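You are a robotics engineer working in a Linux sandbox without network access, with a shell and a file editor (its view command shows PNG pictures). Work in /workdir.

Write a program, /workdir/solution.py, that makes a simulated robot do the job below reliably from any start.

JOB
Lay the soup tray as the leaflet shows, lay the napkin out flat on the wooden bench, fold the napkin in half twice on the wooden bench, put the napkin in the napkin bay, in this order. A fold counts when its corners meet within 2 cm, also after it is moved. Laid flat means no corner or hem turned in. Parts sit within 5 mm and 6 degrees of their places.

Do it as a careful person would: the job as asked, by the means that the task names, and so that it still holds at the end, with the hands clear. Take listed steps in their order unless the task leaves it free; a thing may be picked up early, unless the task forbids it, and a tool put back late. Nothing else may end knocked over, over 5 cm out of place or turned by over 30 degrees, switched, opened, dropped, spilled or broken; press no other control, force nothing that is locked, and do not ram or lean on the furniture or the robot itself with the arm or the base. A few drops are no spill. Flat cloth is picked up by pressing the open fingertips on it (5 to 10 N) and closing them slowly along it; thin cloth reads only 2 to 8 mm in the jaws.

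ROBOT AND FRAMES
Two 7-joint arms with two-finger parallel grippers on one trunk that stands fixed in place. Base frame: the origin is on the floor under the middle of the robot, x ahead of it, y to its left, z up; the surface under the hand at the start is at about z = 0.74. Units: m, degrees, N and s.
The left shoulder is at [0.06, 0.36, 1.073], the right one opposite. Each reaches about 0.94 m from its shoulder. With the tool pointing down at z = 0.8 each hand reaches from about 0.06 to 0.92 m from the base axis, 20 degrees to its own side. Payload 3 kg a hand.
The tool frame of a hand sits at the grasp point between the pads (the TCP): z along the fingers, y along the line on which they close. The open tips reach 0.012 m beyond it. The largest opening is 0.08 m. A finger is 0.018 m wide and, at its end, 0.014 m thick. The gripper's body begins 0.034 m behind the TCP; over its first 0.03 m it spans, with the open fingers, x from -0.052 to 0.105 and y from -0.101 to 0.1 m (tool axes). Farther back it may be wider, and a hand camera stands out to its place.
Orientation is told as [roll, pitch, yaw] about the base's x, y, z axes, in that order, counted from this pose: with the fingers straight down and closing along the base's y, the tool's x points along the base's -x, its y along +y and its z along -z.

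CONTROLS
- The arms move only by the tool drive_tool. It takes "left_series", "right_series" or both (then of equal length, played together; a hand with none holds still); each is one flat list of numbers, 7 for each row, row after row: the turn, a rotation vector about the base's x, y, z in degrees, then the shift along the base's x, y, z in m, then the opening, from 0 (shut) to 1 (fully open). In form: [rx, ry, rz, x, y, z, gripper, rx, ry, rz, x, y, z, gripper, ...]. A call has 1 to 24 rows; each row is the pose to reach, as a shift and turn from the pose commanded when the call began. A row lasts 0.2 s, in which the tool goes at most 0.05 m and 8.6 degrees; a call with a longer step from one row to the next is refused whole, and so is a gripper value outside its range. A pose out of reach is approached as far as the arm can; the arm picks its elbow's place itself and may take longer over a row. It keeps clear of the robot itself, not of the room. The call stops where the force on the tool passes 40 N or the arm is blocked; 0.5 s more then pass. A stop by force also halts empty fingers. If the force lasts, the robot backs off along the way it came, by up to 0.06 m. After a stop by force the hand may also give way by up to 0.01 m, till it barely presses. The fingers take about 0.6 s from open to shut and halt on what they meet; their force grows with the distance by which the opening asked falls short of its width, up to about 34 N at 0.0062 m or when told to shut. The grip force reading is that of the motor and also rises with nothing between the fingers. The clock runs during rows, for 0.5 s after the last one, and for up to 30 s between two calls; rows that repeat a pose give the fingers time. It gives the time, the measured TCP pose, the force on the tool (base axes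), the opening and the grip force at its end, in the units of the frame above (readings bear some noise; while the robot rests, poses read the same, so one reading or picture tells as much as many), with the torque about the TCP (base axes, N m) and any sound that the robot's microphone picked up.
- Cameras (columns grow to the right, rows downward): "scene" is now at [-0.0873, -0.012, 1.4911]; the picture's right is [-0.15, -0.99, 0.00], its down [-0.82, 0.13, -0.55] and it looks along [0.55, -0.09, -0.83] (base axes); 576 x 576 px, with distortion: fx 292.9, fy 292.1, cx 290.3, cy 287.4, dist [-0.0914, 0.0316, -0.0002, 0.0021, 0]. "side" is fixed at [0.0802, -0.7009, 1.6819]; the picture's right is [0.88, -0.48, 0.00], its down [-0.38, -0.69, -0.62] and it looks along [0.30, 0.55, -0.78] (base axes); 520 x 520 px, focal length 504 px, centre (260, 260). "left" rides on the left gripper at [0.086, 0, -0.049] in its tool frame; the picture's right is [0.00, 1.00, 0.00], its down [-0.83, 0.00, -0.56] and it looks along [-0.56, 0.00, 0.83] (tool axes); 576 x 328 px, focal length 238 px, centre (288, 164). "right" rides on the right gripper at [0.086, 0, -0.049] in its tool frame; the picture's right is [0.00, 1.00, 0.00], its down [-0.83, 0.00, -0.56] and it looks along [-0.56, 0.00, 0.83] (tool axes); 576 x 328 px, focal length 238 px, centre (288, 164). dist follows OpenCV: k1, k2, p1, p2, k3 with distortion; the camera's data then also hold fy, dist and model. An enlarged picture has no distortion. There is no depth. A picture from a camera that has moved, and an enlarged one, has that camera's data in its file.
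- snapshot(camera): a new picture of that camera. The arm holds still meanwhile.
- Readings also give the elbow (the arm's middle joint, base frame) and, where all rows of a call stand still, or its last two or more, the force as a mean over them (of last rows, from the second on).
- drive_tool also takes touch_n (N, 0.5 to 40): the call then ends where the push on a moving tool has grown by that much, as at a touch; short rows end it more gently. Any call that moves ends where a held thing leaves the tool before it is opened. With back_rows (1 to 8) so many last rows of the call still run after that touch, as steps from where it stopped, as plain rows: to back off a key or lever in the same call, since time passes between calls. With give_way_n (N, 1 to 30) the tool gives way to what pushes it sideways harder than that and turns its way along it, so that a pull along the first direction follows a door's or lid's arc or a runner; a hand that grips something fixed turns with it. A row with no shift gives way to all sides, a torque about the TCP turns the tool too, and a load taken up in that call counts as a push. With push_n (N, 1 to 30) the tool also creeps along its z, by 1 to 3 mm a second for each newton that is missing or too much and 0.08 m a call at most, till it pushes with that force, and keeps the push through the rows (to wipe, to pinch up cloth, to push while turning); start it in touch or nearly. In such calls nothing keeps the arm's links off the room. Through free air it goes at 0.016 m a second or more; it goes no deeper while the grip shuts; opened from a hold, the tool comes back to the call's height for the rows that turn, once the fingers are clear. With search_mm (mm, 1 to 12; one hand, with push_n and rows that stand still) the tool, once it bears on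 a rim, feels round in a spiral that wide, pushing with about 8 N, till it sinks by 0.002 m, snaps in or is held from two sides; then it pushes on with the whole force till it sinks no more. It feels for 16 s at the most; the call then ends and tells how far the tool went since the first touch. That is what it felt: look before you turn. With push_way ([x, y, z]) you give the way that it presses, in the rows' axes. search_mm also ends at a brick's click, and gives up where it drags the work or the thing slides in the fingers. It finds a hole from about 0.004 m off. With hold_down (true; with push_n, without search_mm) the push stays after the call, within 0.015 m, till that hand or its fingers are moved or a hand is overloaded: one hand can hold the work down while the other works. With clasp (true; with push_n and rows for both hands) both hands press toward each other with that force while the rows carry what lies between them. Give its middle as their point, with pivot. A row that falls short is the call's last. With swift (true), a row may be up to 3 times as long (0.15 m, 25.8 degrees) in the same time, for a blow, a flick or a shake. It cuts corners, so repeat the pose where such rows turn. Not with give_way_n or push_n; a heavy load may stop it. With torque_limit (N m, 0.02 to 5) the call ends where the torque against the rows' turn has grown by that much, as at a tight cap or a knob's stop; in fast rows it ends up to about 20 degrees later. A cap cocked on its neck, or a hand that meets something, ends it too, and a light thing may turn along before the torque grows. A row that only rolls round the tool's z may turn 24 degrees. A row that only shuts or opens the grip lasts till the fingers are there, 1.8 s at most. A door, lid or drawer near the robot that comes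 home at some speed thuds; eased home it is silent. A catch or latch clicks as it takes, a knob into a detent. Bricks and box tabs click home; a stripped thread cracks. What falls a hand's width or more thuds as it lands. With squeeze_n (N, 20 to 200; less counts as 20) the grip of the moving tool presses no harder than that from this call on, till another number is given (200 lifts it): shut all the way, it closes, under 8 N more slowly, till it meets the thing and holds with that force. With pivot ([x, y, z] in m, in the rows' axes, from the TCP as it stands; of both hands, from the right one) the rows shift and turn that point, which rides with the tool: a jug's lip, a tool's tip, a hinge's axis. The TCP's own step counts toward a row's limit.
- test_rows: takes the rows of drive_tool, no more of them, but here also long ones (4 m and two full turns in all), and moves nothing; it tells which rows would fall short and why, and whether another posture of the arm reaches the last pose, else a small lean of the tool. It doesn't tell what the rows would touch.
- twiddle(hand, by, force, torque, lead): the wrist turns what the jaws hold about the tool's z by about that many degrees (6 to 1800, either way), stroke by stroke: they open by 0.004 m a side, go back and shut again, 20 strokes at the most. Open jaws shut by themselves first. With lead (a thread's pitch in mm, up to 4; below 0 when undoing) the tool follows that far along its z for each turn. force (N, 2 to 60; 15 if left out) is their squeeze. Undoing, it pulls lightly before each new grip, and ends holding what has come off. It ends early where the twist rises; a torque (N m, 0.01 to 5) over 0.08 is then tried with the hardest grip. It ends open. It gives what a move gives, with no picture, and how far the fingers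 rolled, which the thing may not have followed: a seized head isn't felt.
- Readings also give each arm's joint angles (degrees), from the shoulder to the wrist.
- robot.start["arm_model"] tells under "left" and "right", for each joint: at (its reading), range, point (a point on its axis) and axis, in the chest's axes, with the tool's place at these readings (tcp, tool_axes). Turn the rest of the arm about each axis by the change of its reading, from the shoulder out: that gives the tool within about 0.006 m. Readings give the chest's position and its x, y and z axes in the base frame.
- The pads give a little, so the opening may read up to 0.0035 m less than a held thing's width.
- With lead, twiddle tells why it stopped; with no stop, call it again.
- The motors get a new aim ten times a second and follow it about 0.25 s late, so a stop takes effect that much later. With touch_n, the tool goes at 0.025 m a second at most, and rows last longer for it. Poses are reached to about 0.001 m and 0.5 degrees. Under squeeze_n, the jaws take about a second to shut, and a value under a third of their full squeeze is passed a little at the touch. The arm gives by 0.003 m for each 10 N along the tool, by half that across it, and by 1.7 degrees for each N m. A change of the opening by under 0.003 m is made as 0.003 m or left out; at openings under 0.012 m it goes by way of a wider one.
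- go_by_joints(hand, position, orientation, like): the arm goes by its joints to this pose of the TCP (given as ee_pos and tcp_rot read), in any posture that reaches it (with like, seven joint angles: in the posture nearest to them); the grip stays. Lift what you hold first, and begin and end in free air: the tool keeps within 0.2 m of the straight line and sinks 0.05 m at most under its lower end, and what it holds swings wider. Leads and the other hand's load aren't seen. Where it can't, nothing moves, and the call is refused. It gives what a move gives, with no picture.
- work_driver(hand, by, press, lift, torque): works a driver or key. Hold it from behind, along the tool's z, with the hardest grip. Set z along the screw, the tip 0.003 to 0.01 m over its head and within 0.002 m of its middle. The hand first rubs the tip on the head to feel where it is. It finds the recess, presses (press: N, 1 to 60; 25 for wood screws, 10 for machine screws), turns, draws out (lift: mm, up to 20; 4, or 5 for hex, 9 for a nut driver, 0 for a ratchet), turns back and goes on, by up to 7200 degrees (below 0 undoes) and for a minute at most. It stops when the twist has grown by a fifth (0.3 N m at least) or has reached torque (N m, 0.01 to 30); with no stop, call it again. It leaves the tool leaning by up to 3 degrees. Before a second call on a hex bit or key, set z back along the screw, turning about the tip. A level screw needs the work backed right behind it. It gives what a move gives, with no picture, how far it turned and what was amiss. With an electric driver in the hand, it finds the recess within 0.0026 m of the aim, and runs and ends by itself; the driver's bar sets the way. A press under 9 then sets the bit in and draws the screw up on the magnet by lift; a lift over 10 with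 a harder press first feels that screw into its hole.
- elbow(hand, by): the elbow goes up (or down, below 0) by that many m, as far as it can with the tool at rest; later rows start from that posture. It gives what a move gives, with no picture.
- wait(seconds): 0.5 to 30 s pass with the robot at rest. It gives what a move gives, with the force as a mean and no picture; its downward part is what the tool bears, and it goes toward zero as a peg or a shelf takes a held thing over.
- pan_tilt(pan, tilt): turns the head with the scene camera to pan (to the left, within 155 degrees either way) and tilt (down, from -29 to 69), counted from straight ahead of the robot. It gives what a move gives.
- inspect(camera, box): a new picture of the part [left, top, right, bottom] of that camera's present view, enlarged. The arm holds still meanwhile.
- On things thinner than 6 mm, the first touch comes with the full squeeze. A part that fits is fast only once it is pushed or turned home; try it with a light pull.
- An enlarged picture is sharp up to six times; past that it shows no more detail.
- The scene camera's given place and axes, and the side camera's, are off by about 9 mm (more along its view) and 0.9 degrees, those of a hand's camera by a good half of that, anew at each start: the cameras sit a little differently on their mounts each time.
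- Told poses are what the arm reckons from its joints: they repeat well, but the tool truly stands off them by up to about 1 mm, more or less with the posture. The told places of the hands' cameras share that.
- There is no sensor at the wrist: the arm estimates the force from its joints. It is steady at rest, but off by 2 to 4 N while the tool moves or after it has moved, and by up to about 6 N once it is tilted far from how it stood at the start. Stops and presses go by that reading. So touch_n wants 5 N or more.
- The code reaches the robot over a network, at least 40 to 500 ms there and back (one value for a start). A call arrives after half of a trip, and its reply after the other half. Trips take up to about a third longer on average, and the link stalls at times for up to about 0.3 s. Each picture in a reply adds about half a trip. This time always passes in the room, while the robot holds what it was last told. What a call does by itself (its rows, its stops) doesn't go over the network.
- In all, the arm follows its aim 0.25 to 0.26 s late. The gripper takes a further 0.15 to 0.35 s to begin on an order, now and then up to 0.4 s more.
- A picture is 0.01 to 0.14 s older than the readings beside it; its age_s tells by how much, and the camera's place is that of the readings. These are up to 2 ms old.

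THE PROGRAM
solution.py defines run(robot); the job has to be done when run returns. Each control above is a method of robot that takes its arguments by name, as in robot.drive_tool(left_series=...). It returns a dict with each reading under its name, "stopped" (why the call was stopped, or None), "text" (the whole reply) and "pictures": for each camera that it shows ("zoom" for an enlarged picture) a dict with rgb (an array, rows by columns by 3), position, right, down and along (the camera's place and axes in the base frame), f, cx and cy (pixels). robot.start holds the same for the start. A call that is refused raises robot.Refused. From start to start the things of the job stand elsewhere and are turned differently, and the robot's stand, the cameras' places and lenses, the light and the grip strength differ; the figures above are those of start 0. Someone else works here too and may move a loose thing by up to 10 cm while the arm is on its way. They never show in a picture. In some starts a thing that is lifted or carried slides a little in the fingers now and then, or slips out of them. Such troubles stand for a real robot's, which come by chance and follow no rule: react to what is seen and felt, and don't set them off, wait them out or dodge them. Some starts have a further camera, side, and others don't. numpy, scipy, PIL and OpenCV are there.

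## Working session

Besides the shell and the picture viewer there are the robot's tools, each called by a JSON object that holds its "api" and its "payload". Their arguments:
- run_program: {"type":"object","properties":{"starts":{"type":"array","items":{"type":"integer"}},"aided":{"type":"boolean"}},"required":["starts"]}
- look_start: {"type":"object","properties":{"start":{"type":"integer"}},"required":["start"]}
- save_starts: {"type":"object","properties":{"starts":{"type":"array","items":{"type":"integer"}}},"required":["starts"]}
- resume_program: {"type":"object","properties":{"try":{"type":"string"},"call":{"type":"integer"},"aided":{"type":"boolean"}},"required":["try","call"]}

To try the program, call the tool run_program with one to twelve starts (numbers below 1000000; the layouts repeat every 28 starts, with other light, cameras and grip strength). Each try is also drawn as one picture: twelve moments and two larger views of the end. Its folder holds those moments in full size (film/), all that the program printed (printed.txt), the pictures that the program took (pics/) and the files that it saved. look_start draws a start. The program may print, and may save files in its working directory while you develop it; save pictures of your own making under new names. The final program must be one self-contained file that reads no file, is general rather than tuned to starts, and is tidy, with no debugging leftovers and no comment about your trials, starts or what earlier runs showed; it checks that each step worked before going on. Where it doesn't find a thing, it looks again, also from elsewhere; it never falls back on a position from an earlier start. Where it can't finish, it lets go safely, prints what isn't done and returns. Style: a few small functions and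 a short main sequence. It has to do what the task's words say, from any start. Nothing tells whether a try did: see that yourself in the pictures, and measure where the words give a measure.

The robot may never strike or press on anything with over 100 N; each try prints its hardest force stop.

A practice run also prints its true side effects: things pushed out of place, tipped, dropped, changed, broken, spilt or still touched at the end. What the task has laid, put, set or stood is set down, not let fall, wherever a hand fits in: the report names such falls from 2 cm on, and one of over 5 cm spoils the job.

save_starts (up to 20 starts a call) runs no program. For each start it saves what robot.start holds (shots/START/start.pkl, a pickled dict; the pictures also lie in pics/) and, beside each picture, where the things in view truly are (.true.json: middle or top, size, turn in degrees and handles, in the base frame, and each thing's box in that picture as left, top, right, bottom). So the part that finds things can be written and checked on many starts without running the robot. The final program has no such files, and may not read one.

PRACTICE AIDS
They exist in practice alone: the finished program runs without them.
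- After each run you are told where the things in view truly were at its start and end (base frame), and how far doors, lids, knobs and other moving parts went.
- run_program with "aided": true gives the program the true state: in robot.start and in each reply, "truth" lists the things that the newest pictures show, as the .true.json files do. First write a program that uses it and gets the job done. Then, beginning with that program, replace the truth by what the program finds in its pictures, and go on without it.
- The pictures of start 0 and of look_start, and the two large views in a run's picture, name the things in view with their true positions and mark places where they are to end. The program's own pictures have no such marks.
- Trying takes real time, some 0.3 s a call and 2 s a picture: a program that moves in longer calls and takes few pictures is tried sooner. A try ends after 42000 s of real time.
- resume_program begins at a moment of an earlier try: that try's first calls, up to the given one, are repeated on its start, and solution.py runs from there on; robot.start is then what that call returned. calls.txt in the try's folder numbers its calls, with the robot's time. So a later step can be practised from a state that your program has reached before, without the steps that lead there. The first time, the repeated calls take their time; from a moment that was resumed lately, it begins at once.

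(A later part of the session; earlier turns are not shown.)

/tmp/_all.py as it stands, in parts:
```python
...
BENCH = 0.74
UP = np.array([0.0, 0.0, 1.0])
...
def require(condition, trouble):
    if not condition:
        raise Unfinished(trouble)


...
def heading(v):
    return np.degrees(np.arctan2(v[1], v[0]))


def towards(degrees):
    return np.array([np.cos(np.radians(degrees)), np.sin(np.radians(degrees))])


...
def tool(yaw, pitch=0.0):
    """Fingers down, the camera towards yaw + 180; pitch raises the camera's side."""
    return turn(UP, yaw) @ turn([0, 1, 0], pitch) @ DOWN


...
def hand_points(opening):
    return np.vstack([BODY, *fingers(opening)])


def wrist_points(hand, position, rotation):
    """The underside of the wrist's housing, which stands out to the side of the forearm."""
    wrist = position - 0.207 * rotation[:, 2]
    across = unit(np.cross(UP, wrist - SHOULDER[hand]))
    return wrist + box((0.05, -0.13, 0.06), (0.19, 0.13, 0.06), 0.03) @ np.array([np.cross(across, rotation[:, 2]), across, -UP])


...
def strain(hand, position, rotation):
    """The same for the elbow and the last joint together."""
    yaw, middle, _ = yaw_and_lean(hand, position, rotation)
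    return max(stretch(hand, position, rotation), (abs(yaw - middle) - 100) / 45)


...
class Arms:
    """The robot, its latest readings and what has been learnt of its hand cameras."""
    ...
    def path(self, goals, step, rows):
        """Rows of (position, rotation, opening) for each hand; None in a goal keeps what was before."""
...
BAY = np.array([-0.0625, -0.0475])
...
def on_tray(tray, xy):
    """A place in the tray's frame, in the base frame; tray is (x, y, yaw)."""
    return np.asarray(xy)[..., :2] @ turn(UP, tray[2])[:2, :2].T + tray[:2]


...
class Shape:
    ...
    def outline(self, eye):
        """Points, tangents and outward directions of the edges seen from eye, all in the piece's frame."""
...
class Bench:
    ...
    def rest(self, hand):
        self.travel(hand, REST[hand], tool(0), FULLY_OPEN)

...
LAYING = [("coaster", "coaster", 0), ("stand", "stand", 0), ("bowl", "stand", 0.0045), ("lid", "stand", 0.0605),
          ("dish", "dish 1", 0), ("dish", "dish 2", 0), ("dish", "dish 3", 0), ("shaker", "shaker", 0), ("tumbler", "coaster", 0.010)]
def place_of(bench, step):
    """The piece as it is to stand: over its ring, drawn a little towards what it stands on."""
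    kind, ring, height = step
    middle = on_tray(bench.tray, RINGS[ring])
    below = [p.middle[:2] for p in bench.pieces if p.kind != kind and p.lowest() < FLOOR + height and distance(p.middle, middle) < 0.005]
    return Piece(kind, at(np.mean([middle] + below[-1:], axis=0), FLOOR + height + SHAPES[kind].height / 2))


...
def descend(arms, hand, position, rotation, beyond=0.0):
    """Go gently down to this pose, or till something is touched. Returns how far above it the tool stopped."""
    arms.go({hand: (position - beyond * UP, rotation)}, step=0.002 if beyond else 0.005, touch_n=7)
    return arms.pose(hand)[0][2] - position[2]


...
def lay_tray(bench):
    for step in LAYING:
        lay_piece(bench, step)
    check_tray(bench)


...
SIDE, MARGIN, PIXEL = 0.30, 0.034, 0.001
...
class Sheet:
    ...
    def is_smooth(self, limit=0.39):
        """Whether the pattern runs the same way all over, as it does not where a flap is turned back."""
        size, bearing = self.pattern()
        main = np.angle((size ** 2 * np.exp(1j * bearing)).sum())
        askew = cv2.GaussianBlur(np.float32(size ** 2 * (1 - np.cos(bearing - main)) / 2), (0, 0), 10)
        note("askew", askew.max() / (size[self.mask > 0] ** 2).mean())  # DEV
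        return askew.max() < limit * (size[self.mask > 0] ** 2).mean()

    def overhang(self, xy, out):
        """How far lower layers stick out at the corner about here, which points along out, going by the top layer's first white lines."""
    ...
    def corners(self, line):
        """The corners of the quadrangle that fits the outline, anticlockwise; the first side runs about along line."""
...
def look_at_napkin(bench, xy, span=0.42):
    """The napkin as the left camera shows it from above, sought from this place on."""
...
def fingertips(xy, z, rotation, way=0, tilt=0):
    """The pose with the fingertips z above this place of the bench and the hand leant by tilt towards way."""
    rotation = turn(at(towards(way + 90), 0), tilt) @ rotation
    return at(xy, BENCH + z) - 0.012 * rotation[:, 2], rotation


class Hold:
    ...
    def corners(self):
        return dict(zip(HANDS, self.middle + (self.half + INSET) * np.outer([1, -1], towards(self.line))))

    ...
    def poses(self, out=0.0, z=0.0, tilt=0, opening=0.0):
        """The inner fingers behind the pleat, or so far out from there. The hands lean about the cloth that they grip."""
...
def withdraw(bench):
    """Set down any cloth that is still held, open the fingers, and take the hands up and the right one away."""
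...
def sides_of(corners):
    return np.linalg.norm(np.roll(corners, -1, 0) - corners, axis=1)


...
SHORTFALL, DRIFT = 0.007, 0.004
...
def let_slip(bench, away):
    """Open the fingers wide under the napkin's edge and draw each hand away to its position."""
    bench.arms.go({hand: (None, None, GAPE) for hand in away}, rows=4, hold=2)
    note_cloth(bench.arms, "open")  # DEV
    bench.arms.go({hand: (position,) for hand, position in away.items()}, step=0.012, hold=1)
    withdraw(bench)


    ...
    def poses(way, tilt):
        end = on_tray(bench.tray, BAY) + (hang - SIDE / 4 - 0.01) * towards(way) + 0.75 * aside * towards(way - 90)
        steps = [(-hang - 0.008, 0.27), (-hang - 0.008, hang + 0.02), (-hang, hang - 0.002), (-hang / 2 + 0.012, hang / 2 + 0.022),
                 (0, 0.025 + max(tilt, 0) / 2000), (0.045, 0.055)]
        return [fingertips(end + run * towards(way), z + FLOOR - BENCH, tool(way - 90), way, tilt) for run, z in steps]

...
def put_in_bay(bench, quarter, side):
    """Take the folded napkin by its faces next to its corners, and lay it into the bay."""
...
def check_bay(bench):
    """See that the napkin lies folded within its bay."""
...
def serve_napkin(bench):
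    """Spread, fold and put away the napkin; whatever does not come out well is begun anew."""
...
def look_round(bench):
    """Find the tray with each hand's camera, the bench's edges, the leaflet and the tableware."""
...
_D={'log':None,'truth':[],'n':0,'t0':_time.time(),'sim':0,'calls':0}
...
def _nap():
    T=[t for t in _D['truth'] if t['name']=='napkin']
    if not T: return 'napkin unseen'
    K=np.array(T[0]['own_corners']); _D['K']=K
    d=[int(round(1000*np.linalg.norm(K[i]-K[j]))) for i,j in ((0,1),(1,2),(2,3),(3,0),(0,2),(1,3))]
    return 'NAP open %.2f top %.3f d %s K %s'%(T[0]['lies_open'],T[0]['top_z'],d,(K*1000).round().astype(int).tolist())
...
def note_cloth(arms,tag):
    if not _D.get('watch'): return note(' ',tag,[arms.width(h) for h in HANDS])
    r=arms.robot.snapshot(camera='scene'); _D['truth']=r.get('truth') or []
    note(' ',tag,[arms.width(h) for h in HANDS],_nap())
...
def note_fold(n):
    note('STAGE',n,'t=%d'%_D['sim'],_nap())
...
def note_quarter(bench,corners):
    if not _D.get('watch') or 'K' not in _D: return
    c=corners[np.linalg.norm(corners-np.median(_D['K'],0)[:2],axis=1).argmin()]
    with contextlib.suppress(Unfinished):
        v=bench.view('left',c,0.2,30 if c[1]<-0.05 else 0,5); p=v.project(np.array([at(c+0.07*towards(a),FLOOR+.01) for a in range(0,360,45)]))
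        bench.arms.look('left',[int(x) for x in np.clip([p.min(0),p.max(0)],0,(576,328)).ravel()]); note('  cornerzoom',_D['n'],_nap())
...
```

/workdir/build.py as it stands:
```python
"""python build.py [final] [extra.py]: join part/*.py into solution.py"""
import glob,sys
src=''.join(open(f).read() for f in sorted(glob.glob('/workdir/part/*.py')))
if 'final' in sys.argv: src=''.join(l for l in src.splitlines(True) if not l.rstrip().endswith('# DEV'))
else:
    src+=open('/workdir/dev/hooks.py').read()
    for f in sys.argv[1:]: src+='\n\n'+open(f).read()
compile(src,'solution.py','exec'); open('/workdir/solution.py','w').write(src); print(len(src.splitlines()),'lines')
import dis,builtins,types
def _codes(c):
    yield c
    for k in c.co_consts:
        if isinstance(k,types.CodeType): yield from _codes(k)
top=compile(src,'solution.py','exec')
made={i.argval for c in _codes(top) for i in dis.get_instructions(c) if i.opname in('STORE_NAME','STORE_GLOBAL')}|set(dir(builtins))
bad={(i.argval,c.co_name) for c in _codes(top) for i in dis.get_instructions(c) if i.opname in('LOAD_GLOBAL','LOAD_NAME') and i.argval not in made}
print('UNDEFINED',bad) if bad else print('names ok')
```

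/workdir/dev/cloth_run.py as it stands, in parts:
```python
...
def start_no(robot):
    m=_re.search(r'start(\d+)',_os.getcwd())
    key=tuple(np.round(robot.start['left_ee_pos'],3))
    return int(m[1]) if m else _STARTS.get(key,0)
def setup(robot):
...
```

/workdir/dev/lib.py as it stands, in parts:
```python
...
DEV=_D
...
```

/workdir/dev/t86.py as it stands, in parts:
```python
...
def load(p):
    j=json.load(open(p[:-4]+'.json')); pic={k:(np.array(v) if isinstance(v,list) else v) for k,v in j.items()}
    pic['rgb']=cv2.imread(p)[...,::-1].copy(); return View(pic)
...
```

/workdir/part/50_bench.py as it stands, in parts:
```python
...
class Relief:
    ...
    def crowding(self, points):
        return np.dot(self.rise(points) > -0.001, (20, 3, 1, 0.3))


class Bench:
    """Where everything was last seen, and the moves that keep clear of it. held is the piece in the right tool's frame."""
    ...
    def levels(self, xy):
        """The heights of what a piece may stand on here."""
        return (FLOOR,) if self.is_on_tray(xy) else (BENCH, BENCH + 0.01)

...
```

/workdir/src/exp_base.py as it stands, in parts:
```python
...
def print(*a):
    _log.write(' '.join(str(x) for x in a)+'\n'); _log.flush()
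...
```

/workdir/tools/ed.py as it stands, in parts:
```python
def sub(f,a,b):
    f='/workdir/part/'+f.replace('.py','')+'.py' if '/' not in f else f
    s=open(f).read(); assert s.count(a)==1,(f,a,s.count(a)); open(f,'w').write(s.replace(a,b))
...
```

```bash
cd /workdir && python - <<'E'
import sys; sys.path.insert(0,'/workdir/tools')
from ed import sub
sub('70_napkin','''    def enlarged(self, arms, xy, reach):
''','''    def farthest(self, out):
        return self.outline[(self.outline @ out).argmax()]

    def enlarged(self, arms, xy, reach):
''')
sub('85_folding','SHORTFALL, DRIFT = 0.007, 0.004','SHORTFALL, DRIFT = 0.007, 0.005')
sub('85_folding','''def fold_again(bench, strip, side):
''','''def pat(bench, tip, out):
    """Press the folded napkin flat with the shut left fingers behind its corners, which point along out, if there is room for the hand."""
    def pose(depth, yaw, lean):
        return fingertips(tip - depth * out, bench.levels(tip - depth * out)[0] - BENCH + 0.0015 + 0.00016 * abs(lean), tool(yaw, lean))

    def cost(option):
        position, rotation = pose(*option)
        points = np.vstack([hand_points(0) @ rotation.T + position + 0.003 * UP, wrist_points("left", position, rotation)])
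        strained = strain("left", position, rotation)
        return relief.crowding(points) + 1.5 * strained ** 2 + 40 * max(strained - 0.9, 0) + abs(option[2]) / 8 + 100 * option[0]

    relief = bench.relief()
    option = min(itertools.product((0.025, 0.035, 0.045), range(0, 360, 15), (0, -14, 14, -28, 28)), key=cost)
    note("pat", tip, option, cost(option))  # DEV
    if cost(option) < 12:
        position, rotation = pose(*option)
        hover(bench, {"left": (position + 0.025 * UP, rotation)}, 0.0)
        descend(bench.arms, "left", position, rotation)
        bench.arms.go({"left": (bench.arms.pose("left")[0] + 0.025 * UP,)}, step=0.01)
        withdraw(bench)


def close_corners(bench, quarter, out):
    """Pat down the folded napkin's corners, which point along out, and see that they meet. Returns the napkin."""
    pat(bench, quarter.farthest(out), out)
    quarter = look_at_napkin(bench, quarter.middle, 0.26)
    tip = quarter.farthest(out)
    require(quarter.enlarged(bench.arms, tip - 0.03 * out, 0.075).overhang(tip, out) < 0.017, "the napkin's corners do not meet")
    return quarter


def fold_again(bench, strip, side):
''')
sub('85_folding','''    note_fold(2)  # DEV
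    require(np.all(abs(sides_of(quarter.corners(90)) - SIDE / 2) < 0.012) and quarter.is_smooth(), "the second fold is not even")
    return quarter
''','''    note_cloth(arms, "unpatted")  # DEV
    require(np.all(abs(sides_of(quarter.corners(90)) - SIDE / 2) < 0.012), "the second fold is not even")
    quarter = close_corners(bench, quarter, towards(way + 45 * side))
    note_fold(2)  # DEV
    require(quarter.is_smooth(), "a flap is turned back in the second fold")
    return quarter
''')
sub('85_folding','''and lay it into the bay."""
''','''and lay it into the bay. Returns which way its corners point."""
''')
sub('85_folding','''    let_slip(bench, {"left": poses[-1][0]})
''','''    let_slip(bench, {"left": poses[-1][0]})
    return towards(heading(poses[-1][0] - poses[-2][0]) - 45 * side)
''')
sub('85_folding','''def check_bay(bench):
    """See that the napkin lies folded within its bay."""
''','''def check_bay(bench, out):
    """See that the napkin lies folded within its bay; its corners point along out."""
''')
sub('85_folding','''    note_fold(3)  # DEV
    note_quarter(bench, corners)  # DEV
    is_square = 0.09 < sides_of(corners).min() and sides_of(corners).max() < 0.19
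    require(reach < 0.11 and is_square and sheet.is_smooth(0.65), "the napkin did not come to lie well in its bay")
''','''    note_cloth(bench.arms, "unpatted")  # DEV
    require(reach < 0.11 and 0.09 < sides_of(corners).min() and sides_of(corners).max() < 0.19, "the napkin did not come to lie well in its bay")
    require(close_corners(bench, sheet, out).is_smooth(0.65), "a flap of the napkin is turned back in its bay")
    note_fold(3)  # DEV
''')
sub('85_folding','''            put_in_bay(bench, fold_again(bench, strip, side), side)
            check_bay(bench)
''','''            quarter = fold_again(bench, strip, side)
            check_bay(bench, put_in_bay(bench, quarter, side))
''')
E
cat > dev/t95.py <<'E'
"""pat poses in the bay for all corners, offline"""
import os; os.environ['OFFLINE']='2'
exec(open('/workdir/dev/lib.py').read())
got=[]
def note(*a):
    if a[0]=='pat': got.append(a[2:])
hover=descend=withdraw=lambda *a,**k:None
class A:
    def go(s,*a,**k): pass
    def pose(s,h): return np.zeros(3),np.eye(3)
for d in sorted(glob.glob('/workdir/runs/11[23]_start*/bench.pkl')):
    b=pickle.load(open(d,'rb')); bench=Bench(A()); bench.tray,bench.leaflet,bench.front,bench.left=b['tray'],b['leaflet'],b['front'],b['left']
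    for step in LAYING: bench.pieces.append(place_of(bench,step))
    got.clear(); t=time.time()
    for k in range(4):
        out=towards(bench.tray[2]+45+90*k); pat(bench,on_tray(bench.tray,BAY)+0.118*out,out)
    print(d.split('/')[-2][9:],' | '.join('%.3f %3d %3d c%.1f'%(*o,c) for o,c in got),'%.1fs'%((time.time()-t)/4))
E
python dev/t95.py; grep -n "def levels" -B1 -A4 part/50_bench.py | head -8
```

```text
58 0.025 225   0 c2.8 | 0.025   0   0 c2.8 | 0.025   0   0 c2.8 | 0.025 330 -14 c4.5 0.2s
61 0.025 225   0 c2.8 | 0.025   0   0 c2.8 | 0.025   0   0 c2.8 | 0.025 135  14 c4.8 0.1s
63 0.025 165   0 c2.8 | 0.025 315 -14 c4.8 | 0.025   0   0 c2.8 | 0.025 330  14 c4.5 0.2s
65 0.025 225   0 c2.8 | 0.025   0   0 c2.8 | 0.025   0   0 c2.8 | 0.025 240 -14 c4.5 0.1s
67 0.025 240   0 c2.8 | 0.025   0   0 c2.8 | 0.035   0   0 c4.4 | 0.025 165  14 c4.5 0.1s
69 0.025  45   0 c3.7 | 0.025   0   0 c2.8 | 0.025   0   0 c2.8 | 0.025 240  14 c4.5 0.1s
70 0.025 225   0 c2.8 | 0.025   0   0 c2.8 | 0.025   0   0 c2.8 | 0.025 285 -14 c4.5 0.1s
74 0.025 180   0 c2.8 | 0.025   0   0 c2.8 | 0.025   0   0 c2.8 | 0.025 195 -14 c4.5 0.1s
77 0.025 225  14 c4.5 | 0.025   0   0 c2.8 | 0.025   0   0 c2.9 | 0.025 255  14 c4.5 0.1s
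78 0.025 240  14 c4.5 | 0.025 195   0 c2.9 | 0.035   0   0 c4.7 | 0.025 270  14 c4.5 0.1s
80 0.025 240   0 c2.8 | 0.025   0   0 c2.8 | 0.025 165   0 c2.8 | 0.025 150  14 c4.5 0.1s
82 0.025 240   0 c2.8 | 0.025   0   0 c2.8 | 0.025   0   0 c2.8 | 0.025 255 -14 c4.5 0.1s
100 0.025 225   0 c2.8 | 0.025   0   0 c2.8 | 0.025   0   0 c2.8 | 0.025 330 -14 c4.5 0.1s
101 0.025 225   0 c2.8 | 0.025   0   0 c2.8 | 0.025   0   0 c2.8 | 0.025 240 -14 c4.5 0.1s
103 0.025 225   0 c2.8 | 0.025   0   0 c2.8 | 0.025   0   0 c2.8 | 0.025 240 -14 c4.5 0.1s
85 0.025 165   0 c2.8 | 0.025   0   0 c2.8 | 0.025   0   0 c2.8 | 0.025 195 -14 c4.5 0.1s
87 0.025 225   0 c2.8 | 0.025   0   0 c2.8 | 0.025   0   0 c2.8 | 0.025 150  14 c4.6 0.1s
88 0.025 225   0 c2.8 | 0.025   0   0 c2.8 | 0.025   0   0 c2.8 | 0.025 150  14 c4.5 0.1s
90 0.025 225   0 c2.8 | 0.025   0   0 c2.8 | 0.025   0   0 c2.8 | 0.025 240 -14 c4.5 0.1s
92 0.025 180   0 c2.8 | 0.025   0   0 c2.8 | 0.025   0   0 c2.8 | 0.025   0  14 c4.5 0.1s
94 0.025 240   0 c2.8 | 0.025   0   0 c2.8 | 0.025   0   0 c2.8 | 0.025 165  14 c4.5 0.1s
95 0.025 240   0 c2.8 | 0.025   0   0 c2.8 | 0.035   0   0 c4.4 | 0.025 165  14 c4.5 0.1s
96 0.025   0   0 c2.8 | 0.025 165   0 c2.8 | 0.025 150   0 c2.8 | 0.025 165  14 c4.5 0.1s
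79-
80:    def levels(self, xy):
81-        """The heights of what a piece may stand on here."""
82-        return (FLOOR,) if self.is_on_tray(xy) else (BENCH, BENCH + 0.01)
83-
84-    def route(self, hand, position, rotation):
```

```bash
cd /workdir && cat > dev/pat_run.py <<'E'
_examine=examine
def examine(bench,sheet,lenience):
    _nap(); K=_D.get('K')
    if K is not None and min(np.linalg.norm(K[i]-K[i-1]) for i in range(4))>0.297 and K[:,2].max()<BENCH+0.005 and sheet.share>0.98 and sheet.is_smooth(): return sheet,[],True
    return _examine(bench,sheet,lenience)
look_at_napkin=_look
def run(robot):
    s=start_no(robot); note('start',s,_os.getcwd())
    _D['limit']=400; _D['snaps']=()
    try:
        if s in (32,40,119,116,78,114,60,68,91):
            bench=setup(robot); serve_napkin(bench); note('DONE')
        else:
            bench=Bench(Arms(robot)); look_round(bench); lay_tray(bench); bench.rest('right')
            for k in range(4):
                out=towards(bench.tray[2]+45+90*k); pat(bench,on_tray(bench.tray,BAY)+0.118*out,out)
            bench.rest('left')
    except Unfinished as trouble: note('UNFINISHED',trouble)
    except Exception:
        import traceback; note('CRASH',traceback.format_exc())
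    raise SystemError('practice only')
E
python build.py dev/cloth_run.py dev/pat_run.py
```

```text
2424 lines
names ok
```

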